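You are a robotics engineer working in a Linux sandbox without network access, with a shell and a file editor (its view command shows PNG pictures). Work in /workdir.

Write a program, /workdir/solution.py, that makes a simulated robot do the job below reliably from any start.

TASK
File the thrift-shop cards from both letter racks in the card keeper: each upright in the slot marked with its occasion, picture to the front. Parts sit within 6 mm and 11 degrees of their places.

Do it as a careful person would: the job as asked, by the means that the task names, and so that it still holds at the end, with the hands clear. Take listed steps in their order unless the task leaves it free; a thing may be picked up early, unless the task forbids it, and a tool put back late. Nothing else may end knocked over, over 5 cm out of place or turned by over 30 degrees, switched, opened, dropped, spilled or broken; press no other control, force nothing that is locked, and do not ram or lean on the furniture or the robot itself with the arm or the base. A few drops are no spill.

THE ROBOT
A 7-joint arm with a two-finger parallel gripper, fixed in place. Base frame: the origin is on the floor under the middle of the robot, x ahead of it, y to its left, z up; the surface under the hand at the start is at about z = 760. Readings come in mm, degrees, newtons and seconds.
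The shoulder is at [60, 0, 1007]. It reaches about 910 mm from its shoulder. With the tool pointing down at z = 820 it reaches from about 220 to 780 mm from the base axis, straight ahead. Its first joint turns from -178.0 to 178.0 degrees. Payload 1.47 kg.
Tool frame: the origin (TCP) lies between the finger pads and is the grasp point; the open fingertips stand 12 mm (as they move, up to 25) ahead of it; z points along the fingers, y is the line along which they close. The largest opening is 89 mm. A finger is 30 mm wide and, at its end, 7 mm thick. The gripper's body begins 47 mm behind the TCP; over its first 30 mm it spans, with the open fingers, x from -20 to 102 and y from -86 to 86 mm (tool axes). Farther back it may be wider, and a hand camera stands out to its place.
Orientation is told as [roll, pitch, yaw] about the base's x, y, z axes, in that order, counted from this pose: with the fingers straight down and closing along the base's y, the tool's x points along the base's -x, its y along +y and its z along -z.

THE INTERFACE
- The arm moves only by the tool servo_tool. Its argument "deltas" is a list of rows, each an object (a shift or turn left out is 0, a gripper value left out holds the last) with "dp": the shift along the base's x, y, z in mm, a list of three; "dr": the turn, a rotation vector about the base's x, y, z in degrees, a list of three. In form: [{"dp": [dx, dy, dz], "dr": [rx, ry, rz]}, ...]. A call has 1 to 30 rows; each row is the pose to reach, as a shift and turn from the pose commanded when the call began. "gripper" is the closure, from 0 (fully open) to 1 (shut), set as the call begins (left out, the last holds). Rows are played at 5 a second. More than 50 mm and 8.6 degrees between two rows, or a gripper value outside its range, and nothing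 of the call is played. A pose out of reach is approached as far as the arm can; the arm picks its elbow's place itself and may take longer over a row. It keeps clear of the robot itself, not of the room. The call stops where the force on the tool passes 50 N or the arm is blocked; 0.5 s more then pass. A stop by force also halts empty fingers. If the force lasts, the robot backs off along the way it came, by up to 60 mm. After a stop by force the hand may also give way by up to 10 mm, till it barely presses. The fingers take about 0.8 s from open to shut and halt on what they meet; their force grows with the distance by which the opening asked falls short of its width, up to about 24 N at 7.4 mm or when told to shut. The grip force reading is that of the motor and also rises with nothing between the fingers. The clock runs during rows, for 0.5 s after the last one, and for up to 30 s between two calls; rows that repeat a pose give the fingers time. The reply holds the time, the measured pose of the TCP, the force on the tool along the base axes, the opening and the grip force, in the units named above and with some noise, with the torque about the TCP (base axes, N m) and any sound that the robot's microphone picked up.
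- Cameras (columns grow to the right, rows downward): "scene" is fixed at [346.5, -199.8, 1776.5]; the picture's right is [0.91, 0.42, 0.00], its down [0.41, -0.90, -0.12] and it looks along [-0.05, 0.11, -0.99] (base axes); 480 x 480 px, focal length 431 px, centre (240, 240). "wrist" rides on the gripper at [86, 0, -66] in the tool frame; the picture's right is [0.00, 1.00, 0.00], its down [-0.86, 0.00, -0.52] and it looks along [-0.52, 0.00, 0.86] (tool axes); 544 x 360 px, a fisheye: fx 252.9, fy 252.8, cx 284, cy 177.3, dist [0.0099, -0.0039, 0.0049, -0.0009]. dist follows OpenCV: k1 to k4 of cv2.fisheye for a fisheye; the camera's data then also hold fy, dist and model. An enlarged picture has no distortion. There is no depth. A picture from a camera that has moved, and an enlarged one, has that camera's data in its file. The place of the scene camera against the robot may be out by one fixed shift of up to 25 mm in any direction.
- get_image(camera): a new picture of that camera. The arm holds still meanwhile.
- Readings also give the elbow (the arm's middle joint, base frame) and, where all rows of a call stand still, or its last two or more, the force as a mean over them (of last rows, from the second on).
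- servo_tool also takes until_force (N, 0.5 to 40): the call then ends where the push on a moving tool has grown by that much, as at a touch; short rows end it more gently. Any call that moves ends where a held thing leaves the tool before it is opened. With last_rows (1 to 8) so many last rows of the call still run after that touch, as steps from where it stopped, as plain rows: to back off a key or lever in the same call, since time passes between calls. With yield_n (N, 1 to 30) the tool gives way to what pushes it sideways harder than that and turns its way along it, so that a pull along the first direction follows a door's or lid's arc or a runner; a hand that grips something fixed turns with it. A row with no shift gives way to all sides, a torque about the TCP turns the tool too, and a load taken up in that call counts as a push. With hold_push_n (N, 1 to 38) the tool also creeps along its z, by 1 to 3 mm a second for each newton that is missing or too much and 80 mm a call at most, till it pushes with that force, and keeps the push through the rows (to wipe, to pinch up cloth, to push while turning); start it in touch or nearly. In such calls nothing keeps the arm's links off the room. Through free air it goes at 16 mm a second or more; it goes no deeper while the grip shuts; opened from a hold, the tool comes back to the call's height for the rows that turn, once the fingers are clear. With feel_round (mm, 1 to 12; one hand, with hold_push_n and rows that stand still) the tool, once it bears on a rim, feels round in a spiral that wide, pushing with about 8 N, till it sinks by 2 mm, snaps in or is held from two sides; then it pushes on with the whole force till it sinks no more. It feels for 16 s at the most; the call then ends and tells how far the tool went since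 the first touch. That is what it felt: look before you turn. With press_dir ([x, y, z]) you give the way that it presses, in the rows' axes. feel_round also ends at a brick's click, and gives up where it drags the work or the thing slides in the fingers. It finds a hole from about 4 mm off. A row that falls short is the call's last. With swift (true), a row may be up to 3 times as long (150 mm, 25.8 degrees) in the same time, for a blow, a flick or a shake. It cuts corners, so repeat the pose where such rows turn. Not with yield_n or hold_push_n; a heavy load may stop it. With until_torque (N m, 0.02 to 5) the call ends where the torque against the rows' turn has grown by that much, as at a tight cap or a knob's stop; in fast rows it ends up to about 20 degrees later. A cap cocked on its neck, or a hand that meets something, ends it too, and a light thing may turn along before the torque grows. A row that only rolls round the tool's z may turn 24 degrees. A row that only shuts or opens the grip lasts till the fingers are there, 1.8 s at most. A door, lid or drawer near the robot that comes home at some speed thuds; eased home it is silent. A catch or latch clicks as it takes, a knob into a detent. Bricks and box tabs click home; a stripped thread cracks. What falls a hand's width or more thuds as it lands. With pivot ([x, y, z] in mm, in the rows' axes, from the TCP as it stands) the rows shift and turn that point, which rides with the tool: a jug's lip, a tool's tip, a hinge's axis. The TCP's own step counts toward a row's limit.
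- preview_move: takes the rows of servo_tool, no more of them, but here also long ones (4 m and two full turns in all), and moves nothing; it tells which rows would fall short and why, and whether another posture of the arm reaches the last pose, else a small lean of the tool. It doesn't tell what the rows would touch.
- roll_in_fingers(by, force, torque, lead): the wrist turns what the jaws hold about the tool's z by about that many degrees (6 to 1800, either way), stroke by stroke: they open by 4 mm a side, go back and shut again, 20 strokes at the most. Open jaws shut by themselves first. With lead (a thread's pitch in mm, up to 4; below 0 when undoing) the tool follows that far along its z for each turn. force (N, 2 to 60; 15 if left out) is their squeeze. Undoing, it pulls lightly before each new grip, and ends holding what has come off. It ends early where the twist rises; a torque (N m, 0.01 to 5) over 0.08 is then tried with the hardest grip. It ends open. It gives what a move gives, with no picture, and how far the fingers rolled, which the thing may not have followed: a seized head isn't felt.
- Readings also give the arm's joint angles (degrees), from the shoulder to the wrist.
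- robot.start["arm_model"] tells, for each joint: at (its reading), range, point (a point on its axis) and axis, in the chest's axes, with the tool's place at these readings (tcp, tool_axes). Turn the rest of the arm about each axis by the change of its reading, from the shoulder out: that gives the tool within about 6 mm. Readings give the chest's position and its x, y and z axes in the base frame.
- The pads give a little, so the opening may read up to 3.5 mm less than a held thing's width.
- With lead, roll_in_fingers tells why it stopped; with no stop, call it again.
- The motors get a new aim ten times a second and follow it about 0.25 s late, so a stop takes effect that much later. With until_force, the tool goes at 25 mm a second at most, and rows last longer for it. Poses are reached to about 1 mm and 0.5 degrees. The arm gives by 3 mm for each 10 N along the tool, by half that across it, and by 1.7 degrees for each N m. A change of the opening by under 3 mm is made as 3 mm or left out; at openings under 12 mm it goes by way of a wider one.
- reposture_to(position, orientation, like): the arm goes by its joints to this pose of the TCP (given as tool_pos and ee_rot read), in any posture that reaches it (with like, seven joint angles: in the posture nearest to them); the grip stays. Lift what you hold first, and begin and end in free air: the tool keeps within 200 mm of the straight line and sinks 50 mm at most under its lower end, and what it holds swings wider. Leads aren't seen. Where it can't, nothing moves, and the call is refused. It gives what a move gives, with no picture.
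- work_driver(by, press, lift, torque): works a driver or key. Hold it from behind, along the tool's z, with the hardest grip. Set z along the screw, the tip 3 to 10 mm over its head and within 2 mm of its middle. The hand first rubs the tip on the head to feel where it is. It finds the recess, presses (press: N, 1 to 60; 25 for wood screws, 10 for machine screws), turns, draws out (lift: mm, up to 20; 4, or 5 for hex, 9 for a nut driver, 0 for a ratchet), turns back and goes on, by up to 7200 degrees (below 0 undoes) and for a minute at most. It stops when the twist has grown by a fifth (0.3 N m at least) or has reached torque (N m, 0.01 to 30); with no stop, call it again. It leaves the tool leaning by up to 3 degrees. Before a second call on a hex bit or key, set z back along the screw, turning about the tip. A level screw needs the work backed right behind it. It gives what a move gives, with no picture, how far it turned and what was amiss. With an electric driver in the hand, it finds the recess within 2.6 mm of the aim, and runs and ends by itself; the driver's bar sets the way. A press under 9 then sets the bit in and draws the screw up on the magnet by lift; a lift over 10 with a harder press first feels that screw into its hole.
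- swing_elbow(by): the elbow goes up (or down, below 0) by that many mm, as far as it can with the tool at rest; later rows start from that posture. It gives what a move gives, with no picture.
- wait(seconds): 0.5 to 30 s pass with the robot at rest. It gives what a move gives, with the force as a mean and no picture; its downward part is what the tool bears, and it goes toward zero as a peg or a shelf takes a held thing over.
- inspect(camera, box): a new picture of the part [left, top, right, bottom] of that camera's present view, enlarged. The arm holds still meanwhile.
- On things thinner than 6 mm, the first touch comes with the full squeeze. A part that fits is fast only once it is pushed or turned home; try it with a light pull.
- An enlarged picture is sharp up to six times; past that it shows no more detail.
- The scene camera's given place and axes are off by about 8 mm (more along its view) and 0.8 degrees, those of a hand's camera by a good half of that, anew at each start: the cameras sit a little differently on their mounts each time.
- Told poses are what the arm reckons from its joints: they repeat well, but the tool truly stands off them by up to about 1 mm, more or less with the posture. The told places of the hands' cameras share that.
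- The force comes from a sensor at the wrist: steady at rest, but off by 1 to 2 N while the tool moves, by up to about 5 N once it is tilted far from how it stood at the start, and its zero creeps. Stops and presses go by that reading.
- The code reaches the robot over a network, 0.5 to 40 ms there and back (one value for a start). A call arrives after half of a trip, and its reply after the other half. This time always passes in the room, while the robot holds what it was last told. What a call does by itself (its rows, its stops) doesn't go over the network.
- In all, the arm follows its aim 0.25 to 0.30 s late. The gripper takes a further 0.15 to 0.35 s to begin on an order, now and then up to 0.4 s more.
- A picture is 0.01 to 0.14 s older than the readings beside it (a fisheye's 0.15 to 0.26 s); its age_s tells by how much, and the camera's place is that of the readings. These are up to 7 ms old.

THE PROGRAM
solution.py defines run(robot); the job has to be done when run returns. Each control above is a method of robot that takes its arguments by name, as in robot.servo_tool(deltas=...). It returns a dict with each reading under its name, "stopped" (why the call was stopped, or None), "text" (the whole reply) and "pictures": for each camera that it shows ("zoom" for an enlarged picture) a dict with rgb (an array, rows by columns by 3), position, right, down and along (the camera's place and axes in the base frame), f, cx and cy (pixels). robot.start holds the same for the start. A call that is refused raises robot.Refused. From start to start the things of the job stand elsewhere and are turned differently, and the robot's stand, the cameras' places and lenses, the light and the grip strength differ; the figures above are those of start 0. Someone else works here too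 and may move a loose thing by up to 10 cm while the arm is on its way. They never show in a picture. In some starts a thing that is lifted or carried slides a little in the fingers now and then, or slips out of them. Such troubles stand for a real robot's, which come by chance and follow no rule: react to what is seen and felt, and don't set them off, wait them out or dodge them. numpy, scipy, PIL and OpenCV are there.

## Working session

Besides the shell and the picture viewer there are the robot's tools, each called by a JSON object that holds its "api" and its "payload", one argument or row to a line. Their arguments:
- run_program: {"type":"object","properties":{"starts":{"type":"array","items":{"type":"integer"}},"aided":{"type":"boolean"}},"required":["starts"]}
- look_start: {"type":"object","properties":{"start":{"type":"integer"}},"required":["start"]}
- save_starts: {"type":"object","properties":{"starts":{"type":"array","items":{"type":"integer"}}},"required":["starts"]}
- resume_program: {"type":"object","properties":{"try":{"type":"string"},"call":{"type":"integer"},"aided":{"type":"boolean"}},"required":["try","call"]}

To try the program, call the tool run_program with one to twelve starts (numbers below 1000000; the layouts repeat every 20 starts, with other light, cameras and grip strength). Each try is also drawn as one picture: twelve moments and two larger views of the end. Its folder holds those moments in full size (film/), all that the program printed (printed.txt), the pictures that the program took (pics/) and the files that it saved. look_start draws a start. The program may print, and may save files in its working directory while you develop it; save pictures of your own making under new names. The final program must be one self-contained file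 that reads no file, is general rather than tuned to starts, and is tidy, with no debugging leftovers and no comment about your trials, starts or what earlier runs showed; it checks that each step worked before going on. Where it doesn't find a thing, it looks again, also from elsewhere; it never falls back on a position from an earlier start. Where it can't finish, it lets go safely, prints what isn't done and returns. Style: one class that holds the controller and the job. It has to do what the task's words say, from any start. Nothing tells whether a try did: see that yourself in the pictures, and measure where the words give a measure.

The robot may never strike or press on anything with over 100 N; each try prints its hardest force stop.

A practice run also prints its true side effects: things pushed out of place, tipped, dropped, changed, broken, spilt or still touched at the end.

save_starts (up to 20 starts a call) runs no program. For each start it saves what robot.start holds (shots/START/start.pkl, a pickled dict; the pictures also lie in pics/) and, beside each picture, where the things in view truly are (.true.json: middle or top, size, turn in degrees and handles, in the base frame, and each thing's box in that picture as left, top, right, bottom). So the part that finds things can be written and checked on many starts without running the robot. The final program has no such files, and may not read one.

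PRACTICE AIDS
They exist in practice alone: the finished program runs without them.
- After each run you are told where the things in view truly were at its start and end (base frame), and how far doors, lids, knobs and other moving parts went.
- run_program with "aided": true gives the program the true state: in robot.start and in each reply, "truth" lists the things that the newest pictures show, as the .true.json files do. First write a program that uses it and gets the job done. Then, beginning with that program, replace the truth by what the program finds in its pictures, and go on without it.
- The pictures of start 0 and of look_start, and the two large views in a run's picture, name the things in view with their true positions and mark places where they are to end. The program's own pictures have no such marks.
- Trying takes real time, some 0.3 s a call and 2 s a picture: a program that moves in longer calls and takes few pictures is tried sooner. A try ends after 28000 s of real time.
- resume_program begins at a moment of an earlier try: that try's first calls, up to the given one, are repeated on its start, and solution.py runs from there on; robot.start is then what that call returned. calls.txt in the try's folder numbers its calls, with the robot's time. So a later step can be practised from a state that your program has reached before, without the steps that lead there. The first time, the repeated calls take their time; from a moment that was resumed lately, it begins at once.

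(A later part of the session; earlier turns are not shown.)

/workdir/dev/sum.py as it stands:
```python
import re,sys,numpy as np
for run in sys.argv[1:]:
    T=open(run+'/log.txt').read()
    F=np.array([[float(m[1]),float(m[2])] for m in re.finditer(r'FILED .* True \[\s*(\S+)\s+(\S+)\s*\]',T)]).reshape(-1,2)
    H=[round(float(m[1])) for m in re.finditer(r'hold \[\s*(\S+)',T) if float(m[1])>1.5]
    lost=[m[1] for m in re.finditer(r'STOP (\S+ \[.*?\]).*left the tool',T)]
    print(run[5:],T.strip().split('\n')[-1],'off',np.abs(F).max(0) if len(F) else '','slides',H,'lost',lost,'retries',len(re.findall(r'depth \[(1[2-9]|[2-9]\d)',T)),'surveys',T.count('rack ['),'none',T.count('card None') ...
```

{"api": "run_program", "payload": {
  "starts": [110,111,112,113,114,115,116,117,118,119,129,29],
  "aided": true
}}

```text
start 110: the program ran to its end; ended at 5211 s after 3214 calls; force stops 0; side effects: none; picture: runs/026_start110/film.png
truly, at the start (base frame, mm): small halloween card middle [155.0, 576.0, 829.0], turned -39.0 degrees; small thank-you card middle [173.0, 599.0, 835.0], turned -39.0 degrees; small new home card middle [192.0, 623.0, 841.0], turned -39.0 degrees; small christmas card middle [211.0, 646.0, 847.0], turned -39.0 degrees; small new baby card middle [230.0, 669.0, 853.0], turned -39.0 degrees; small valentine card middle [248.0, 693.0, 859.0], turned -39.0 degrees; small wedding card middle [543.0, 185.0, 829.0], turned -43.0 degrees; small good luck card middle [564.0, 207.0, 835.0], turned -43.0 degrees; small birthday card middle [584.0, 229.0, 841.0], turned -43.0 degrees; small easter card middle [604.0, 251.0, 847.0], turned -43.0 degrees; small get-well card middle [625.0, 273.0, 853.0], turned -43.0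 degrees; long letter rack middle [198.0, 630.0, 789.0], turned -39.0 degrees; card keeper middle [438.0, 453.0, 776.0], turned -45.0 degrees
truly, at the end (base frame, mm): small halloween card middle [439.0, 381.0, 831.0], turned -45.0 degrees; small thank-you card middle [475.0, 442.0, 794.0], turned 135.0 degrees; small new home card middle [452.0, 552.0, 844.0], turned -47.0 degrees; small christmas card middle [352.0, 440.0, 831.0], turned -45.0 degrees; small new baby card middle [377.0, 532.0, 807.0], turned 135.0 degrees; small valentine card middle [477.0, 440.0, 795.0], turned -45.0 degrees; small wedding card middle [474.0, 473.0, 793.0], turned -45.0 degrees; small good luck card middle [381.0, 545.0, 792.0], turned 46.0 degrees; small birthday card middle [366.0, 454.0, 831.0], turned -45.0 degrees; small easter card middle [427.0, 366.0, 831.0], turned -45.0 degrees; small get-well card middle [449.0, 553.0, 844.0], turned 133.0 degrees; card keeper middle [438.0, 453.0, 776.0], turned -45.0 degrees; short letter rack middle [580.0, 225.0, 786.0], turned -43.0 degrees; front leaf of the bethlehem card middle [743.0, 547.0, 772.0], turned to -0.0 degrees (shut 0.0, open 180.0); bethlehem card middle [743.0, 547.0, 771.0], turned 46.0 degrees; front leaf of the gold-bordered star card middle [719.0, 604.0, 768.0], turned to -0.0 degrees (shut 0.0, open 180.0)
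truly, parts that move: front leaf of the bethlehem card turns from 0 (shut) to 180 (open) degrees: -0 at the start, -0 to -0 on the way, -0 at the end; front leaf of the gold-bordered star card turns from 0 (shut) to 180 (open) degrees: -0 at the start, -0 to -0 on the way, -0 at the end; front leaf of the navy silent night card turns from 0 (shut) to 180 (open) degrees: -0 at the start, -0 to -0 on the way, -0 at the end; journal cover turns from 0 (shut) to 192 (open) degrees: -0 at the start, -0 to -0 on the way, -0 at the end; front leaf of the blue best-wishes card turns from 0 (shut) to 180 (open) degrees: -0 at the start, -0 to -0 on the way, -0 at the end; flap of the kraft envelope turns from 0 (shut) to 180 (open) degrees: -0 at the start, -0 to -0 on the way, -0 at the end; third journal page turns from 0 (shut) to 178 (open) degrees: -0 at the start, -0 to -0 on the way, -0 at the end; flap of the cream envelope turns from 0 (shut) to 180 (open) degrees: 0.3 at the start, 0.3 to 0.3 on the way, 0.3 at the end
Not filed: birthday, thank-you, get-well, wedding, new baby, halloween, valentine, good luck, new home

start 111: the program ran to its end; ended at 1021 s after 709 calls; force stops 0; side effects: none; picture: runs/026_start111/film.png
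truly, at the start (base frame, mm): small halloween card middle [127.0, 472.0, 829.0], turned -65.0 degrees; small thank-you card middle [154.0, 485.0, 835.0], turned -65.0 degrees; small new home card middle [181.0, 498.0, 841.0], turned -65.0 degrees; small christmas card middle [208.0, 510.0, 847.0], turned -65.0 degrees; small new baby card middle [235.0, 523.0, 853.0], turned -65.0 degrees; small valentine card middle [262.0, 536.0, 859.0], turned -65.0 degrees; small wedding card middle [513.0, 62.0, 829.0], turned -45.0 degrees; small good luck card middle [535.0, 83.0, 835.0], turned -45.0 degrees; small birthday card middle [556.0, 104.0, 841.0], turned -45.0 degrees; small easter card middle [577.0, 126.0, 847.0], turned -45.0 degrees; small get-well card middle [598.0, 147.0, 853.0], turned -45.0 degrees; short letter rack middle [552.0, 100.0, 786.0], turned -45.0 degrees; card keeper middle [403.0, 347.0, 776.0], turned -45.0 degrees
truly, at the end (base frame, mm): small halloween card middle [408.0, 278.0, 831.0], turned -44.0 degrees; small thank-you card middle [355.0, 373.0, 831.0], turned -45.0 degrees; small new home card middle [472.0, 342.0, 831.0], turned -45.0 degrees; small christmas card middle [313.0, 330.0, 831.0], turned -45.0 degrees; small new baby card middle [418.0, 437.0, 831.0], turned -44.0 degrees; small valentine card middle [427.0, 295.0, 831.0], turned -45.0 degrees; small wedding card middle [397.0, 416.0, 831.0], turned -45.0 degrees; small good luck card middle [451.0, 321.0, 831.0], turned -45.0 degrees; small birthday card middle [333.0, 353.0, 831.0], turned -45.0 degrees; small easter card middle [387.0, 257.0, 831.0], turned -45.0 degrees; small get-well card middle [373.0, 393.0, 831.0], turned -45.0 degrees; card keeper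 middle [402.0, 345.0, 776.0], turned -45.0 degrees; short letter rack middle [551.0, 100.0, 786.0], turned -45.0 degrees; front leaf of the bethlehem card middle [708.0, 441.0, 772.0], turned to -0.0 degrees (shut 0.0, open 180.0); long letter rack middle [189.0, 501.0, 789.0], turned -65.0 degrees; front leaf of the gold-bordered star card middle [684.0, 498.0, 768.0], turned to -0.0 degrees (shut 0.0, open 180.0)
truly, parts that move: front leaf of the bethlehem card turns from 0 (shut) to 180 (open) degrees: -0 at the start, -0 to -0 on the way, -0 at the end; front leaf of the gold-bordered star card turns from 0 (shut) to 180 (open) degrees: -0 at the start, -0 to -0 on the way, -0 at the end; front leaf of the navy silent night card turns from 0 (shut) to 180 (open) degrees: -0 at the start, -0 to -0 on the way, -0 at the end; journal cover turns from 0 (shut) to 192 (open) degrees: -0 at the start, -0 to -0 on the way, -0 at the end; front leaf of the blue best-wishes card turns from 0 (shut) to 180 (open) degrees: -0 at the start, -0 to -0 on the way, -0 at the end; third journal page turns from 0 (shut) to 178 (open) degrees: -0 at the start, -0 to -0 on the way, -0 at the end
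All cards are filed.

start 112: the program ran to its end; ended at 1039 s after 757 calls; force stops 0; side effects: none; picture: runs/026_start112/film.png
truly, at the start (base frame, mm): small halloween card middle [279.0, 507.0, 829.0], turned -37.0 degrees; small thank-you card middle [297.0, 531.0, 835.0], turned -37.0 degrees; small new home card middle [315.0, 555.0, 841.0], turned -37.0 degrees; small christmas card middle [333.0, 579.0, 847.0], turned -37.0 degrees; small new baby card middle [351.0, 603.0, 853.0], turned -37.0 degrees; small valentine card middle [369.0, 627.0, 859.0], turned -37.0 degrees; small wedding card middle [620.0, 126.0, 829.0], turned -50.0 degrees; small good luck card middle [642.0, 145.0, 835.0], turned -50.0 degrees; small birthday card middle [665.0, 165.0, 841.0], turned -50.0 degrees; small easter card middle [688.0, 184.0, 847.0], turned -50.0 degrees; small get-well card middle [711.0, 203.0, 853.0], turned -50.0 degrees; card keeper middle [509.0, 382.0, 776.0], turned -45.0 degrees; short letter rack middle [661.0, 161.0, 786.0], turned -50.0 degrees
truly, at the end (base frame, mm): small halloween card middle [516.0, 314.0, 831.0], turned -45.0 degrees; small thank-you card middle [463.0, 410.0, 831.0], turned -45.0 degrees; small new home card middle [580.0, 378.0, 831.0], turned -45.0 degrees; small christmas card middle [420.0, 367.0, 831.0], turned -45.0 degrees; small new baby card middle [526.0, 473.0, 831.0], turned -45.0 degrees; small valentine card middle [369.0, 626.0, 859.0], turned -37.0 degrees; small wedding card middle [505.0, 451.0, 831.0], turned -45.0 degrees; small good luck card middle [554.0, 353.0, 831.0], turned -45.0 degrees; small birthday card middle [441.0, 389.0, 831.0], turned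 -45.0 degrees; small easter card middle [494.0, 293.0, 831.0], turned -45.0 degrees; small get-well card middle [484.0, 431.0, 831.0], turned -45.0 degrees; card keeper middle [509.0, 382.0, 776.0], turned -45.0 degrees; long letter rack middle [320.0, 562.0, 789.0], turned -37.0 degrees; white coffee mug middle [584.0, 720.0, 820.0], turned -38.0 degrees; short letter rack middle [660.0, 160.0, 786.0], turned -50.0 degrees; red coaster middle [572.0, 735.0, 762.0], turned -45.0 degrees
truly, parts that move: front leaf of the bethlehem card turns from 0 (shut) to 180 (open) degrees: -0 at the start, -0 to -0 on the way, -0 at the end; front leaf of the gold-bordered star card turns from 0 (shut) to 180 (open) degrees: -0 at the start, -0 to -0 on the way, -0 at the end; journal cover turns from 0 (shut) to 192 (open) degrees: -0 at the start, -0 to -0 on the way, -0 at the end; front leaf of the blue best-wishes card turns from 0 (shut) to 180 (open) degrees: -0 at the start, -0 to -0 on the way, -0 at the end; front leaf of the navy silent night card turns from 0 (shut) to 180 (open) degrees: -0 at the start, -0 to -0 on the way, -0 at the end; front leaf of the birthday card turns from 0 (shut) to 180 (open) degrees: -0 at the start, -0 to -0 on the way, -0 at the end; third journal page turns from 0 (shut) to 178 (open) degrees: -0 at the start, -0 to -0 on the way, -0 at the end
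Not filed: valentine

start 113: the program ran to its end; ended at 626 s after 404 calls; force stops 0; side effects: none; picture: runs/026_start113/film.png
truly, at the start (base frame, mm): small halloween card middle [143.0, 436.0, 829.0], turned -20.0 degrees; small thank-you card middle [153.0, 464.0, 835.0], turned -20.0 degrees; small new home card middle [164.0, 492.0, 841.0], turned -20.0 degrees; small christmas card middle [174.0, 520.0, 847.0], turned -20.0 degrees; small new baby card middle [184.0, 548.0, 853.0], turned -20.0 degrees; small valentine card middle [195.0, 577.0, 859.0], turned -20.0 degrees; small wedding card middle [510.0, 89.0, 829.0], turned -51.0 degrees; small good luck card middle [533.0, 108.0, 835.0], turned -51.0 degrees; small birthday card middle [556.0, 126.0, 841.0], turned -51.0 degrees; small easter card middle [580.0, 145.0, 847.0], turned -51.0 degrees; small get-well card middle [603.0, 164.0, 853.0], turned -51.0 degrees; short letter rack middle [552.0, 123.0, 786.0], turned -51.0 degrees; card keeper middle [403.0, 347.0, 776.0], turned -45.0 degrees; journal cover middle [825.0, 140.0, 799.0], turned to -0.0 degrees (shut 0.0, open 192.0); brown junk journal middle [834.0, 139.0, 779.0], turned -57.0 degrees
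truly, at the end (base frame, mm): small halloween card middle [410.0, 279.0, 831.0], turned -45.0 degrees; small thank-you card middle [357.0, 375.0, 831.0], turned -45.0 degrees; small new home card middle [473.0, 343.0, 831.0], turned -45.0 degrees; small christmas card middle [314.0, 332.0, 831.0], turned -45.0 degrees; small new baby card middle [420.0, 438.0, 831.0], turned -45.0 degrees; small valentine card middle [432.0, 300.0, 831.0], turned -45.0 degrees; small wedding card middle [398.0, 418.0, 831.0], turned -45.0 degrees; small good luck card middle [452.0, 323.0, 831.0], turned -45.0 degrees; small birthday card middle [334.0, 354.0, 831.0], turned -45.0 degrees; small easter card middle [389.0, 259.0, 831.0], turned -45.0 degrees; small get-well card middle [378.0, 396.0, 831.0], turned -45.0 degrees; card keeper middle [403.0, 347.0, 776.0], turned -45.0 degrees; short letter rack middle [552.0, 123.0, 786.0], turned -51.0 degrees; front leaf of the bethlehem card middle [708.0, 441.0, 772.0], turned to -0.0 degrees (shut 0.0, open 180.0); front leaf of the gold-bordered star card middle [684.0, 498.0, 768.0], turned to -0.0 degrees (shut 0.0, open 180.0); front leaf of the navy silent night card middle [696.0, 510.0, 769.0], turned to -0.0 degrees (shut 0.0, open 180.0)
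truly, parts that move: journal cover turns from 0 (shut) to 192 (open) degrees: -0 at the start, -0 to -0 on the way, -0 at the end; front leaf of the bethlehem card turns from 0 (shut) to 180 (open) degrees: -0 at the start, -0 to -0 on the way, -0 at the end; front leaf of the gold-bordered star card turns from 0 (shut) to 180 (open) degrees: -0 at the start, -0 to -0 on the way, -0 at the end; front leaf of the navy silent night card turns from 0 (shut) to 180 (open) degrees: -0 at the start, -0 to -0 on the way, -0 at the end; front leaf of the blue best-wishes card turns from 0 (shut) to 180 (open) degrees: -0 at the start, -0 to -0 on the way, -0 at the end
All cards are filed.

start 114: the program ran to its end; ended at 628 s after 412 calls; force stops 0; side effects: none; picture: runs/026_start114/film.png
truly, at the start (base frame, mm): small halloween card middle [380.0, 139.0, 829.0], turned -96.0 degrees; small thank-you card middle [410.0, 136.0, 835.0], turned -96.0 degrees; small new home card middle [440.0, 133.0, 841.0], turned -96.0 degrees; small christmas card middle [470.0, 130.0, 847.0], turned -96.0 degrees; small new baby card middle [499.0, 127.0, 853.0], turned -96.0 degrees; small valentine card middle [529.0, 124.0, 859.0], turned -96.0 degrees; small wedding card middle [415.0, -400.0, 829.0], turned -93.0 degrees; small good luck card middle [445.0, -402.0, 835.0], turned -93.0 degrees; small birthday card middle [475.0, -403.0, 841.0], turned -93.0 degrees; small easter card middle [505.0, -405.0, 847.0], turned -93.0 degrees; small get-well card middle [535.0, -406.0, 853.0], turned -93.0 degrees; short letter rack middle [469.0, -403.0, 786.0], turned -93.0 degrees; card keeper middle [480.0, -140.0, 776.0], turned -90.0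 degrees
truly, at the end (base frame, mm): small halloween card middle [436.0, -192.0, 831.0], turned -90.0 degrees; small thank-you card middle [466.0, -87.0, 831.0], turned -90.0 degrees; small new home card middle [526.0, -193.0, 831.0], turned -90.0 degrees; small christmas card middle [408.0, -87.0, 831.0], turned -90.0 degrees; small new baby card middle [556.0, -88.0, 831.0], turned -90.0 degrees; small valentine card middle [467.0, -193.0, 831.0], turned -90.0 degrees; small wedding card middle [527.0, -87.0, 831.0], turned -90.0 degrees; small good luck card middle [497.0, -192.0, 831.0], turned -90.0 degrees; small birthday card middle [437.0, -87.0, 831.0], turned -90.0 degrees; small easter card middle [407.0, -193.0, 831.0], turned -90.0 degrees; small get-well card middle [496.0, -88.0, 831.0], turned -90.0 degrees; card keeper middle [480.0, -140.0, 776.0], turned -90.0 degrees; long letter rack middle [449.0, 132.0, 789.0], turned -96.0 degrees; white coffee mug middle [772.0, 45.0, 820.0], turned -83.0 degrees; short letter rack middle [468.0, -403.0, 786.0], turned -92.0 degrees; red coaster middle [775.0, 64.0, 762.0], turned -90.0 degrees
truly, parts that move: front leaf of the gold-bordered star card turns from 0 (shut) to 180 (open) degrees: -0 at the start, -0 to -0 on the way, -0 at the end; front leaf of the bethlehem card turns from 0 (shut) to 180 (open) degrees: -0 at the start, -0 to -0 on the way, -0 at the end; front leaf of the navy silent night card turns from 0 (shut) to 180 (open) degrees: -0 at the start, -0 to -0 on the way, -0 at the end; journal cover turns from 0 (shut) to 192 (open) degrees: -0 at the start, -0 to -0 on the way, -0 at the end; front leaf of the blue best-wishes card turns from 0 (shut) to 180 (open) degrees: -0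 at the start, -0 to -0 on the way, -0 at the end
All cards are filed.

start 115: the program ran to its end; ended at 647 s after 419 calls; force stops 0; side effects: none; picture: runs/026_start115/film.png
truly, at the start (base frame, mm): small halloween card middle [303.0, 268.0, 829.0], turned -74.0 degrees; small thank-you card middle [332.0, 276.0, 835.0], turned -74.0 degrees; small new home card middle [361.0, 285.0, 841.0], turned -74.0 degrees; small christmas card middle [390.0, 293.0, 847.0], turned -74.0 degrees; small new baby card middle [419.0, 301.0, 853.0], turned -74.0 degrees; small valentine card middle [447.0, 309.0, 859.0], turned -74.0 degrees; small wedding card middle [365.0, -250.0, 829.0], turned -87.0 degrees; small good luck card middle [395.0, -248.0, 835.0], turned -87.0 degrees; small birthday card middle [425.0, -247.0, 841.0], turned -87.0 degrees; small easter card middle [455.0, -245.0, 847.0], turned -87.0 degrees; small get-well card middle [485.0, -244.0, 853.0], turned -87.0 degrees; long letter rack middle [370.0, 287.0, 789.0], turned -74.0 degrees; clear plastic bag middle [651.0, 466.0, 762.0]
truly, at the end (base frame, mm): small halloween card middle [388.0, -43.0, 831.0], turned -90.0 degrees; small thank-you card middle [417.0, 62.0, 831.0], turned -90.0 degrees; small new home card middle [477.0, -42.0, 831.0], turned -90.0 degrees; small christmas card middle [357.0, 62.0, 831.0], turned -90.0 degrees; small new baby card middle [507.0, 62.0, 831.0], turned -90.0 degrees; small valentine card middle [417.0, -42.0, 831.0], turned -90.0 degrees; small wedding card middle [477.0, 63.0, 831.0], turned -90.0 degrees; small good luck card middle [447.0, -42.0, 831.0], turned -90.0 degrees; small birthday card middle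 [387.0, 63.0, 831.0], turned -90.0 degrees; small easter card middle [357.0, -42.0, 831.0], turned -90.0 degrees; small get-well card middle [447.0, 63.0, 831.0], turned -90.0 degrees; card keeper middle [430.0, 10.0, 776.0], turned -90.0 degrees; short letter rack middle [419.0, -247.0, 786.0], turned -87.0 degrees; front leaf of the bethlehem card middle [712.0, -139.0, 772.0], turned to -0.0 degrees (shut 0.0, open 180.0); bethlehem card middle [712.0, -139.0, 771.0], turned 1.0 degrees; front leaf of the gold-bordered star card middle [735.0, -82.0, 768.0], turned to -0.0 degrees (shut 0.0, open 180.0)
truly, parts that move: front leaf of the bethlehem card turns from 0 (shut) to 180 (open) degrees: -0 at the start, -0 to -0 on the way, -0 at the end; front leaf of the gold-bordered star card turns from 0 (shut) to 180 (open) degrees: -0 at the start, -0 to -0 on the way, -0 at the end; flap of the kraft envelope turns from 0 (shut) to 180 (open) degrees: -0 at the start, -0 to -0 on the way, -0 at the end; journal cover turns from 0 (shut) to 192 (open) degrees: -0 at the start, -0 to -0 on the way, -0 at the end; front leaf of the blue best-wishes card turns from 0 (shut) to 180 (open) degrees: -0 at the start, -0 to -0 on the way, -0 at the end
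All cards are filed.

start 116: the program ran to its end; ended at 625 s after 405 calls; force stops 0; side effects: none; picture: runs/026_start116/film.png
truly, at the start (base frame, mm): small halloween card middle [184.0, 581.0, 829.0], turned -50.0 degrees; small thank-you card middle [207.0, 600.0, 835.0], turned -50.0 degrees; small new home card middle [230.0, 619.0, 841.0], turned -50.0 degrees; small christmas card middle [253.0, 639.0, 847.0], turned -50.0 degrees; small new baby card middle [276.0, 658.0, 853.0], turned -50.0 degrees; small valentine card middle [299.0, 677.0, 859.0], turned -50.0 degrees; small wedding card middle [567.0, 219.0, 829.0], turned -45.0 degrees; small good luck card middle [588.0, 240.0, 835.0], turned -45.0 degrees; small birthday card middle [609.0, 261.0, 841.0], turned -45.0 degrees; small easter card middle [630.0, 283.0, 847.0], turned -45.0 degrees; small get-well card middle [651.0, 304.0, 853.0], turned -45.0 degrees; long letter rack middle [237.0, 625.0, 789.0], turned -50.0 degrees; card keeper middle [438.0, 453.0, 776.0], turned -45.0 degrees
truly, at the end (base frame, mm): small halloween card middle [446.0, 385.0, 831.0], turned -45.0 degrees; small thank-you card middle [392.0, 481.0, 831.0], turned -45.0 degrees; small new home card middle [509.0, 450.0, 831.0], turned -45.0 degrees; small christmas card middle [349.0, 439.0, 831.0], turned -45.0 degrees; small new baby card middle [456.0, 544.0, 831.0], turned -45.0 degrees; small valentine card middle [467.0, 406.0, 831.0], turned -45.0 degrees; small wedding card middle [434.0, 524.0, 831.0], turned -45.0 degrees; small good luck card middle [487.0, 428.0, 831.0], turned -45.0 degrees; small birthday card middle [372.0, 460.0, 831.0], turned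 -45.0 degrees; small easter card middle [424.0, 365.0, 831.0], turned -45.0 degrees; small get-well card middle [413.0, 503.0, 831.0], turned -45.0 degrees; card keeper middle [438.0, 453.0, 776.0], turned -45.0 degrees; short letter rack middle [606.0, 258.0, 786.0], turned -45.0 degrees; front leaf of the bethlehem card middle [743.0, 547.0, 772.0], turned to -0.0 degrees (shut 0.0, open 180.0); long letter rack middle [239.0, 627.0, 789.0], turned -51.0 degrees; front leaf of the gold-bordered star card middle [719.0, 604.0, 768.0], turned to -0.0 degrees (shut 0.0, open 180.0)
truly, parts that move: front leaf of the bethlehem card turns from 0 (shut) to 180 (open) degrees: -0 at the start, -0 to -0 on the way, -0 at the end; front leaf of the gold-bordered star card turns from 0 (shut) to 180 (open) degrees: -0 at the start, -0 to -0 on the way, -0 at the end; front leaf of the navy silent night card turns from 0 (shut) to 180 (open) degrees: -0 at the start, -0 to -0 on the way, -0 at the end; journal cover turns from 0 (shut) to 192 (open) degrees: -0 at the start, -0 to -0 on the way, -0 at the end; front leaf of the blue best-wishes card turns from 0 (shut) to 180 (open) degrees: -0 at the start, -0 to -0 on the way, -0 at the end
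All cards are filed.

start 117: the program ran to its end; ended at 616 s after 402 calls; force stops 0; side effects: none; picture: runs/026_start117/film.png
truly, at the start (base frame, mm): small halloween card middle [221.0, 449.0, 829.0], turned -51.0 degrees; small thank-you card middle [244.0, 468.0, 835.0], turned -51.0 degrees; small new home card middle [267.0, 487.0, 841.0], turned -51.0 degrees; small christmas card middle [291.0, 506.0, 847.0], turned -51.0 degrees; small new baby card middle [314.0, 524.0, 853.0], turned -51.0 degrees; small valentine card middle [337.0, 543.0, 859.0], turned -51.0 degrees; small wedding card middle [636.0, 62.0, 829.0], turned -45.0 degrees; small good luck card middle [657.0, 83.0, 835.0], turned -45.0 degrees; small birthday card middle [678.0, 105.0, 841.0], turned -45.0 degrees; small easter card middle [700.0, 126.0, 847.0], turned -45.0 degrees; small get-well card middle [721.0, 147.0, 853.0], turned -45.0 degrees; long letter rack middle [275.0, 493.0, 789.0], turned -51.0 degrees; card keeper middle [509.0, 311.0, 776.0], turned -45.0 degrees
truly, at the end (base frame, mm): small halloween card middle [516.0, 244.0, 831.0], turned -45.0 degrees; small thank-you card middle [463.0, 339.0, 831.0], turned -45.0 degrees; small new home card middle [579.0, 308.0, 831.0], turned -45.0 degrees; small christmas card middle [421.0, 296.0, 831.0], turned -45.0 degrees; small new baby card middle [526.0, 403.0, 831.0], turned -45.0 degrees; small valentine card middle [535.0, 260.0, 831.0], turned -45.0 degrees; small wedding card middle [504.0, 381.0, 831.0], turned -45.0 degrees; small good luck card middle [557.0, 286.0, 831.0], turned -45.0 degrees; small birthday card middle [440.0, 318.0, 831.0], turned -45.0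 degrees; small easter card middle [493.0, 223.0, 831.0], turned -45.0 degrees; small get-well card middle [483.0, 361.0, 831.0], turned -45.0 degrees; card keeper middle [509.0, 311.0, 776.0], turned -45.0 degrees; long letter rack middle [274.0, 492.0, 789.0], turned -51.0 degrees; white coffee mug middle [584.0, 649.0, 820.0], turned -38.0 degrees; short letter rack middle [674.0, 100.0, 786.0], turned -45.0 degrees; red coaster middle [572.0, 664.0, 762.0], turned -45.0 degrees
truly, parts that move: front leaf of the bethlehem card turns from 0 (shut) to 180 (open) degrees: -0 at the start, -0 to -0 on the way, -0 at the end; front leaf of the gold-bordered star card turns from 0 (shut) to 180 (open) degrees: -0 at the start, -0 to -0 on the way, -0 at the end; front leaf of the navy silent night card turns from 0 (shut) to 180 (open) degrees: -0 at the start, -0 to -0 on the way, -0 at the end; journal cover turns from 0 (shut) to 192 (open) degrees: -0 at the start, -0 to -0 on the way, -0 at the end; front leaf of the blue best-wishes card turns from 0 (shut) to 180 (open) degrees: -0 at the start, -0 to -0 on the way, -0 at the end
All cards are filed.

start 118: the program ran to its end; ended at 620 s after 402 calls; force stops 0; side effects: none; picture: runs/026_start118/film.png
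truly, at the start (base frame, mm): small halloween card middle [123.0, 513.0, 829.0], turned -40.0 degrees; small thank-you card middle [142.0, 536.0, 835.0], turned -40.0 degrees; small new home card middle [162.0, 559.0, 841.0], turned -40.0 degrees; small christmas card middle [181.0, 582.0, 847.0], turned -40.0 degrees; small new baby card middle [200.0, 605.0, 853.0], turned -40.0 degrees; small valentine card middle [220.0, 628.0, 859.0], turned -40.0 degrees; small wedding card middle [481.0, 135.0, 829.0], turned -45.0 degrees; small good luck card middle [502.0, 156.0, 835.0], turned -45.0 degrees; small birthday card middle [524.0, 177.0, 841.0], turned -45.0 degrees; small easter card middle [545.0, 199.0, 847.0], turned -45.0 degrees; small get-well card middle [566.0, 220.0, 853.0], turned -45.0 degrees; card keeper middle [368.0, 382.0, 776.0], turned -45.0 degrees; short letter rack middle [520.0, 173.0, 786.0], turned -45.0 degrees
truly, at the end (base frame, mm): small halloween card middle [374.0, 314.0, 831.0], turned -45.0 degrees; small thank-you card middle [322.0, 409.0, 831.0], turned -45.0 degrees; small new home card middle [438.0, 378.0, 831.0], turned -45.0 degrees; small christmas card middle [279.0, 367.0, 831.0], turned -45.0 degrees; small new baby card middle [384.0, 472.0, 831.0], turned -45.0 degrees; small valentine card middle [396.0, 335.0, 831.0], turned -45.0 degrees; small wedding card middle [364.0, 452.0, 831.0], turned -45.0 degrees; small good luck card middle [417.0, 357.0, 831.0], turned -45.0 degrees; small birthday card middle [300.0, 388.0, 831.0], turned -45.0 degrees; small easter card middle [354.0, 293.0, 831.0], turned -45.0 degrees; small get-well card middle [342.0, 431.0, 831.0], turned -45.0 degrees; card keeper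 middle [368.0, 382.0, 776.0], turned -45.0 degrees; short letter rack middle [519.0, 173.0, 786.0], turned -45.0 degrees; front leaf of the bethlehem card middle [673.0, 476.0, 772.0], turned to -0.0 degrees (shut 0.0, open 180.0); front leaf of the gold-bordered star card middle [648.0, 533.0, 768.0], turned to -0.0 degrees (shut 0.0, open 180.0); long letter rack middle [168.0, 566.0, 789.0], turned -40.0 degrees
truly, parts that move: front leaf of the gold-bordered star card turns from 0 (shut) to 180 (open) degrees: -0 at the start, -0 to -0 on the way, -0 at the end; front leaf of the bethlehem card turns from 0 (shut) to 180 (open) degrees: -0 at the start, -0 to -0 on the way, -0 at the end; front leaf of the navy silent night card turns from 0 (shut) to 180 (open) degrees: -0 at the start, -0 to -0 on the way, -0 at the end; journal cover turns from 0 (shut) to 192 (open) degrees: -0 at the start, -0 to -0 on the way, -0 at the end; front leaf of the blue best-wishes card turns from 0 (shut) to 180 (open) degrees: -0 at the start, -0 to -0 on the way, -0 at the end
All cards are filed.

start 119: the program ran to its end; ended at 637 s after 407 calls; force stops 0; side effects: none; picture: runs/026_start119/film.png
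truly, at the start (base frame, mm): small halloween card middle [142.0, 597.0, 829.0], turned -58.0 degrees; small thank-you card middle [167.0, 612.0, 835.0], turned -58.0 degrees; small new home card middle [193.0, 628.0, 841.0], turned -58.0 degrees; small christmas card middle [218.0, 644.0, 847.0], turned -58.0 degrees; small new baby card middle [244.0, 660.0, 853.0], turned -58.0 degrees; small valentine card middle [269.0, 676.0, 859.0], turned -58.0 degrees; small wedding card middle [564.0, 216.0, 829.0], turned -45.0 degrees; small good luck card middle [585.0, 237.0, 835.0], turned -45.0 degrees; small birthday card middle [606.0, 259.0, 841.0], turned -45.0 degrees; small easter card middle [627.0, 280.0, 847.0], turned -45.0 degrees; small get-well card middle [649.0, 301.0, 853.0], turned -45.0 degrees
truly, at the end (base frame, mm): small halloween card middle [445.0, 385.0, 831.0], turned -45.0 degrees; small thank-you card middle [392.0, 481.0, 831.0], turned -45.0 degrees; small new home card middle [508.0, 449.0, 831.0], turned -45.0 degrees; small christmas card middle [349.0, 439.0, 831.0], turned -45.0 degrees; small new baby card middle [457.0, 544.0, 831.0], turned -45.0 degrees; small valentine card middle [468.0, 405.0, 831.0], turned -45.0 degrees; small wedding card middle [435.0, 523.0, 831.0], turned -45.0 degrees; small good luck card middle [487.0, 428.0, 831.0], turned -45.0 degrees; small birthday card middle [371.0, 459.0, 831.0], turned -45.0 degrees; small easter card middle [424.0, 364.0, 831.0], turned -45.0 degrees; small get-well card middle [413.0, 502.0, 831.0], turned -45.0 degrees; card keeper middle [438.0, 453.0, 776.0], turned -45.0 degrees; short letter rack middle [602.0, 255.0, 786.0], turned -45.0 degrees; front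 leaf of the bethlehem card middle [743.0, 547.0, 772.0], turned to -0.0 degrees (shut 0.0, open 180.0); front leaf of the gold-bordered star card middle [719.0, 604.0, 768.0], turned to -0.0 degrees (shut 0.0, open 180.0); front leaf of the navy silent night card middle [732.0, 616.0, 769.0], turned to -0.0 degrees (shut 0.0, open 180.0)
truly, parts that move: front leaf of the bethlehem card turns from 0 (shut) to 180 (open) degrees: -0 at the start, -0 to -0 on the way, -0 at the end; front leaf of the gold-bordered star card turns from 0 (shut) to 180 (open) degrees: -0 at the start, -0 to -0 on the way, -0 at the end; front leaf of the navy silent night card turns from 0 (shut) to 180 (open) degrees: -0 at the start, -0 to -0 on the way, -0 at the end; journal cover turns from 0 (shut) to 192 (open) degrees: -0 at the start, -0 to -0 on the way, -0 at the end; front leaf of the blue best-wishes card turns from 0 (shut) to 180 (open) degrees: -0 at the start, -0 to -0 on the way, -0 at the end
All cards are filed.

start 129: the program ran to its end; ended at 1201 s after 855 calls; force stops 0; side effects: none; picture: runs/026_start129/film.png
truly, at the start (base frame, mm): small halloween card middle [368.0, 314.0, 829.0], turned -62.0 degrees; small thank-you card middle [394.0, 328.0, 835.0], turned -62.0 degrees; small new home card middle [421.0, 342.0, 841.0], turned -62.0 degrees; small christmas card middle [447.0, 357.0, 847.0], turned -62.0 degrees; small new baby card middle [474.0, 371.0, 853.0], turned -62.0 degrees; small valentine card middle [500.0, 385.0, 859.0], turned -62.0 degrees; small wedding card middle [363.0, -207.0, 829.0], turned -82.0 degrees; small good luck card middle [393.0, -203.0, 835.0], turned -82.0 degrees; small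 birthday card middle [423.0, -199.0, 841.0], turned -82.0 degrees; small easter card middle [452.0, -195.0, 847.0], turned -82.0 degrees; small get-well card middle [482.0, -191.0, 853.0], turned -82.0 degrees; long letter rack middle [429.0, 347.0, 789.0], turned -62.0 degrees
truly, at the end (base frame, mm): small halloween card middle [437.0, 8.0, 831.0], turned -90.0 degrees; small thank-you card middle [619.0, 141.0, 760.0], turned 0.0 degrees; small new home card middle [527.0, 6.0, 831.0], turned -90.0 degrees; small christmas card middle [407.0, 112.0, 831.0], turned -90.0 degrees; small new baby card middle [557.0, 112.0, 831.0], turned -90.0 degrees; small valentine card middle [467.0, 7.0, 831.0], turned -90.0 degrees; small wedding card middle [528.0, 112.0, 831.0], turned -90.0 degrees; small good luck card middle [497.0, 7.0, 831.0], turned -90.0 degrees; small birthday card middle [437.0, 112.0, 831.0], turned -90.0 degrees; small easter card middle [407.0, 7.0, 831.0], turned -90.0 degrees; small get-well card middle [497.0, 112.0, 831.0], turned -90.0 degrees; card keeper middle [480.0, 60.0, 776.0], turned -90.0 degrees; long letter rack middle [429.0, 347.0, 789.0], turned -62.0 degrees; white coffee mug middle [772.0, 245.0, 820.0], turned -83.0 degrees; short letter rack middle [417.0, -200.0, 786.0], turned -82.0 degrees; red coaster middle [775.0, 264.0, 762.0], turned -90.0 degrees
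truly, parts that move: front leaf of the bethlehem card turns from 0 (shut) to 180 (open) degrees: -0 at the start, -0 to -0 on the way, -0 at the end; front leaf of the gold-bordered star card turns from 0 (shut) to 180 (open) degrees: -0 at the start, -0 to -0 on the way, -0 at the end; front leaf of the navy silent night card turns from 0 (shut) to 180 (open) degrees: -0 at the start, -0 to -0 on the way, -0 at the end; journal cover turns from 0 (shut) to 192 (open) degrees: -0 at the start, -0 to -0 on the way, -0 at the end; front leaf of the blue best-wishes card turns from 0 (shut) to 180 (open) degrees: -0 at the start, -0 to -0 on the way, -0 at the end; front leaf of the blue holy night card turns from 0 (shut) to 180 (open) degrees: 0.1 at the start, 0.1 to 0.1 on the way, 0.1 at the end; front leaf of the birthday card turns from 0 (shut) to 180 (open) degrees: -0 at the start, -0 to -0 on the way, -0 at the end; front leaf of the misty landscape card turns from 0 (shut) to 180 (open) degrees: -0 at the start, -0 to -0 on the way, -0 at the end
Not filed: thank-you

start 29: the program ran to its end; ended at 643 s after 420 calls; force stops 0; side effects: none; picture: runs/026_start29/film.png
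truly, at the start (base frame, mm): small halloween card middle [368.0, 314.0, 829.0], turned -62.0 degrees; small thank-you card middle [394.0, 328.0, 835.0], turned -62.0 degrees; small new home card middle [421.0, 342.0, 841.0], turned -62.0 degrees; small christmas card middle [447.0, 357.0, 847.0], turned -62.0 degrees; small new baby card middle [474.0, 371.0, 853.0], turned -62.0 degrees; small valentine card middle [500.0, 385.0, 859.0], turned -62.0 degrees; small wedding card middle [363.0, -207.0, 829.0], turned -82.0 degrees; small good luck card middle [393.0, -203.0, 835.0], turned -82.0 degrees; small birthday card middle [423.0, -199.0, 841.0], turned -82.0 degrees; small easter card middle [452.0, -195.0, 847.0], turned -82.0 degrees; small get-well card middle [482.0, -191.0, 853.0], turned -82.0 degrees; long letter rack middle [429.0, 347.0, 789.0], turned -62.0 degrees; card keeper middle [480.0, 60.0, 776.0], turned -90.0 degrees
truly, at the end (base frame, mm): small halloween card middle [437.0, 8.0, 831.0], turned -90.0 degrees; small thank-you card middle [467.0, 112.0, 831.0], turned -90.0 degrees; small new home card middle [526.0, 6.0, 831.0], turned -90.0 degrees; small christmas card middle [408.0, 113.0, 831.0], turned -90.0 degrees; small new baby card middle [557.0, 113.0, 831.0], turned -90.0 degrees; small valentine card middle [466.0, 7.0, 831.0], turned -90.0 degrees; small wedding card middle [528.0, 112.0, 831.0], turned -90.0 degrees; small good luck card middle [497.0, 8.0, 831.0], turned -90.0 degrees; small birthday card middle [437.0, 113.0, 831.0], turned -90.0 degrees; small easter card middle [407.0, 8.0, 831.0], turned -90.0 degrees; small get-well card middle [497.0, 113.0, 831.0], turned -90.0 degrees; card keeper middle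 [480.0, 60.0, 776.0], turned -90.0 degrees; short letter rack middle [416.0, -200.0, 786.0], turned -82.0 degrees; front leaf of the bethlehem card middle [762.0, -89.0, 772.0], turned to -0.0 degrees (shut 0.0, open 180.0); front leaf of the gold-bordered star card middle [785.0, -32.0, 768.0], turned to -0.0 degrees (shut 0.0, open 180.0); front leaf of the navy silent night card middle [803.0, -33.0, 769.0], turned to -0.0 degrees (shut 0.0, open 180.0)
truly, parts that move: front leaf of the bethlehem card turns from 0 (shut) to 180 (open) degrees: -0 at the start, -0 to -0 on the way, -0 at the end; front leaf of the gold-bordered star card turns from 0 (shut) to 180 (open) degrees: -0 at the start, -0 to -0 on the way, -0 at the end; front leaf of the navy silent night card turns from 0 (shut) to 180 (open) degrees: -0 at the start, -0 to -0 on the way, -0 at the end; journal cover turns from 0 (shut) to 192 (open) degrees: -0 at the start, -0 to -0 on the way, -0 at the end; front leaf of the blue best-wishes card turns from 0 (shut) to 180 (open) degrees: -0 at the start, -0 to -0 on the way, -0 at the end
All cards are filed.
```

```bash
cd /workdir; python3 dev/sum.py runs/026* | cut -c1-260; echo; tail -22 runs/026_start112/log.txt | cut -c1-170 | head -3; grep -n -E "rack \[|valentine|STOP|None" runs/026_start112/log.txt | cut -c1-170 | head -40
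```

```text
026_start110 done 2 5210.9 off [5.7  1.95] slides [2, 6, 5, 5, 9, 6, 8, 6, 9, 8, 8, 7, 8, 9, 7, 8, 8, 7, 11, 12, 15, 12, 17, 15, 19, 17, 16, 17, 19, 17] lost ['58.9 [414.0, 479.1, 1060.0]', '2310.3 [369.6, 457.7, 990.6]', '3643.9 [216.1, 671.7, 967.7]'] retrie
026_start111 done 11 1021.1 off [3.69 1.95] slides [3] lost ['212.3 [355.0, 353.0, 1060.5]'] retries 0 surveys 4 none 1 blocked 0  grips  
026_start112 done 10 1039.0 off [3.69 0.88] slides [] lost [] retries 0 surveys 25 none 13 blocked 0  grips {'22 0'} 
026_start113 done 11 626.1 off [2.88 1.24] slides [] lost [] retries 0 surveys 3 none 0 blocked 0  grips  
026_start114 done 11 628.1 off [3.  0.5] slides [] lost [] retries 0 surveys 3 none 0 blocked 0  grips  
026_start115 done 11 647.1 off [3.  0.5] slides [] lost [] retries 1 surveys 3 none 0 blocked 0  grips  
026_start116 done 11 625.0 off [3.28 1.24] slides [2] lost [] retries 0 surveys 3 none 0 blocked 0  grips {'22 8', '22 15'} 
026_start117 done 11 616.2 off [2.68 1.95] slides [2] lost ['312.7 [534.2, 263.0, 938.6]'] retries 0 surveys 3 none 0 blocked 0  grips  
026_start118 done 11 619.5 off [2.17 0.88] slides [] lost [] retries 0 surveys 3 none 0 blocked 0  grips  
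026_start119 done 11 636.5 off [2.78 2.65] slides [5, 2] lost [] retries 0 surveys 3 none 0 blocked 0  grips {'22 0', '22 8'} 
026_start129 done 10 1200.7 off [3.  1.5] slides [2, 14, 2] lost ['496.2 [528.0, 27.0, 1084.2]'] retries 6 surveys 13 none 10 blocked 0  grips  
026_start29 done 11 642.6 off [3.  1.5] slides [6, 7, 3] lost ['532.5 [555.0, 113.0, 918.7]'] retries 1 surveys 3 none 0 blocked 0  grips  

  FILED new baby True [ 1.37 -0.17] 1 [768.0, 895.0] bias None
    fit [ 3.1 -0.8  0.2  0.6] [-0.02  0.47  0.66  0.89]
    title easter [0.85 0.33 0.25]
3:    rack [0.43 0.5  0.61 0.6  0.47 0.04] [623.23 130.47 892.23  39.05]
4:    rack [0.52 0.64 0.7  0.75 0.67 0.39] [283.45 510.32 892.23  53.05]
19:  FILED halloween True [ 1.87 -0.53] 1 [768.0, 895.0] bias None
38:  FILED thank-you True [ 2.27 -0.17] 1 [768.0, 895.0] bias None
53:  FILED new home True [ 2.38 -0.53] 2 [768.0, 895.0] bias None
68:  FILED christmas True [ 1.46 -0.17] 1 [768.0, 895.0] bias None
83:  FILED new baby True [ 1.37 -0.17] 1 [768.0, 895.0] bias None
85:    title valentine [ 0.85  0.39 -2.  ]
86:card valentine  err [1.91 0.46 0.11] -0.1
87:    rack [0.03 0.05 0.05 0.03 0.1  0.27] [288.38 506.7  892.23  55.05]
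90:card None
92:    title valentine [0.88 0.39 0.  ]
93:card valentine  err [-0.56 -0.4   0.09] -0.1
94:    rack [0.02 0.05 0.06 0.03 0.08 0.41] [282.65 510.92 892.23  53.05]
96:    title valentine [0.87 0.39 0.25]
97:card valentine  err [-0.6   0.11  0.1 ] -0.1
98:    rack [0.02 0.04 0.07 0.03 0.09 0.27] [283.26 511.72 892.23  53.05]
99:    rack [0.48 0.58 0.67 0.62 0.47 0.04] [623.23 130.47 892.23  39.05]
114:  FILED wedding True [ 0.96 -0.88] 0 [768.0, 895.0] bias None
134:  FILED good luck True [-3.69  0.17] 3 [768.0, 895.0] bias None
149:  FILED birthday True [1.87 0.53] 1 [768.0, 895.0] bias None
164:  FILED easter True [1.46 0.17] 1 [768.0, 895.0] bias None
179:  FILED get-well True [ 1.97 -0.17] 1 [768.0, 895.0] bias None
180:    rack [0.1  0.22 0.04 0.02 0.02 0.01] [896.25 187.18 892.23  59.  ]
181:    rack [0.05 0.02 0.09 0.38 0.02 0.02] [313.35 558.71 892.23  53.  ]
184:card None
185:    rack [0.04 0.01 0.06 0.41 0.03 0.02] [319.74 553.9  892.23  53.  ]
188:card None
189:    rack [0.04 0.01 0.06 0.42 0.02 0.01] [313.35 558.71 892.23  53.  ]
192:card None
193:    rack [0.04 0.06 0.02 0.01 0.04 0.38] [282.05 512.19 892.23  53.  ]
195:    title valentine [0.88 0.39 0.25]
196:card valentine  err [0.33 0.41 0.11] -0.2
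197:    rack [0.03 0.02 0.06 0.4  0.01 0.01] [320.54 553.3  892.23  53.  ]
198:    rack [0.11 0.22 0.05 0.02 0.03 0.01] [896.25 187.18 892.23  59.  ]
200:card None
202:card None
203:    rack [0.23 0.11 0.07 0.06 0.02 0.02] [846.63 122.58 892.23  57.  ]
204:    rack [0.01 0.01 0.01 0.02 0.01 0.01] [-92.24 440.44 892.23   1.  ]
205:    rack [0.24 0.14 0.07 0.05 0.03 0.03] [849.74 121.81 892.23  59.  ]
```

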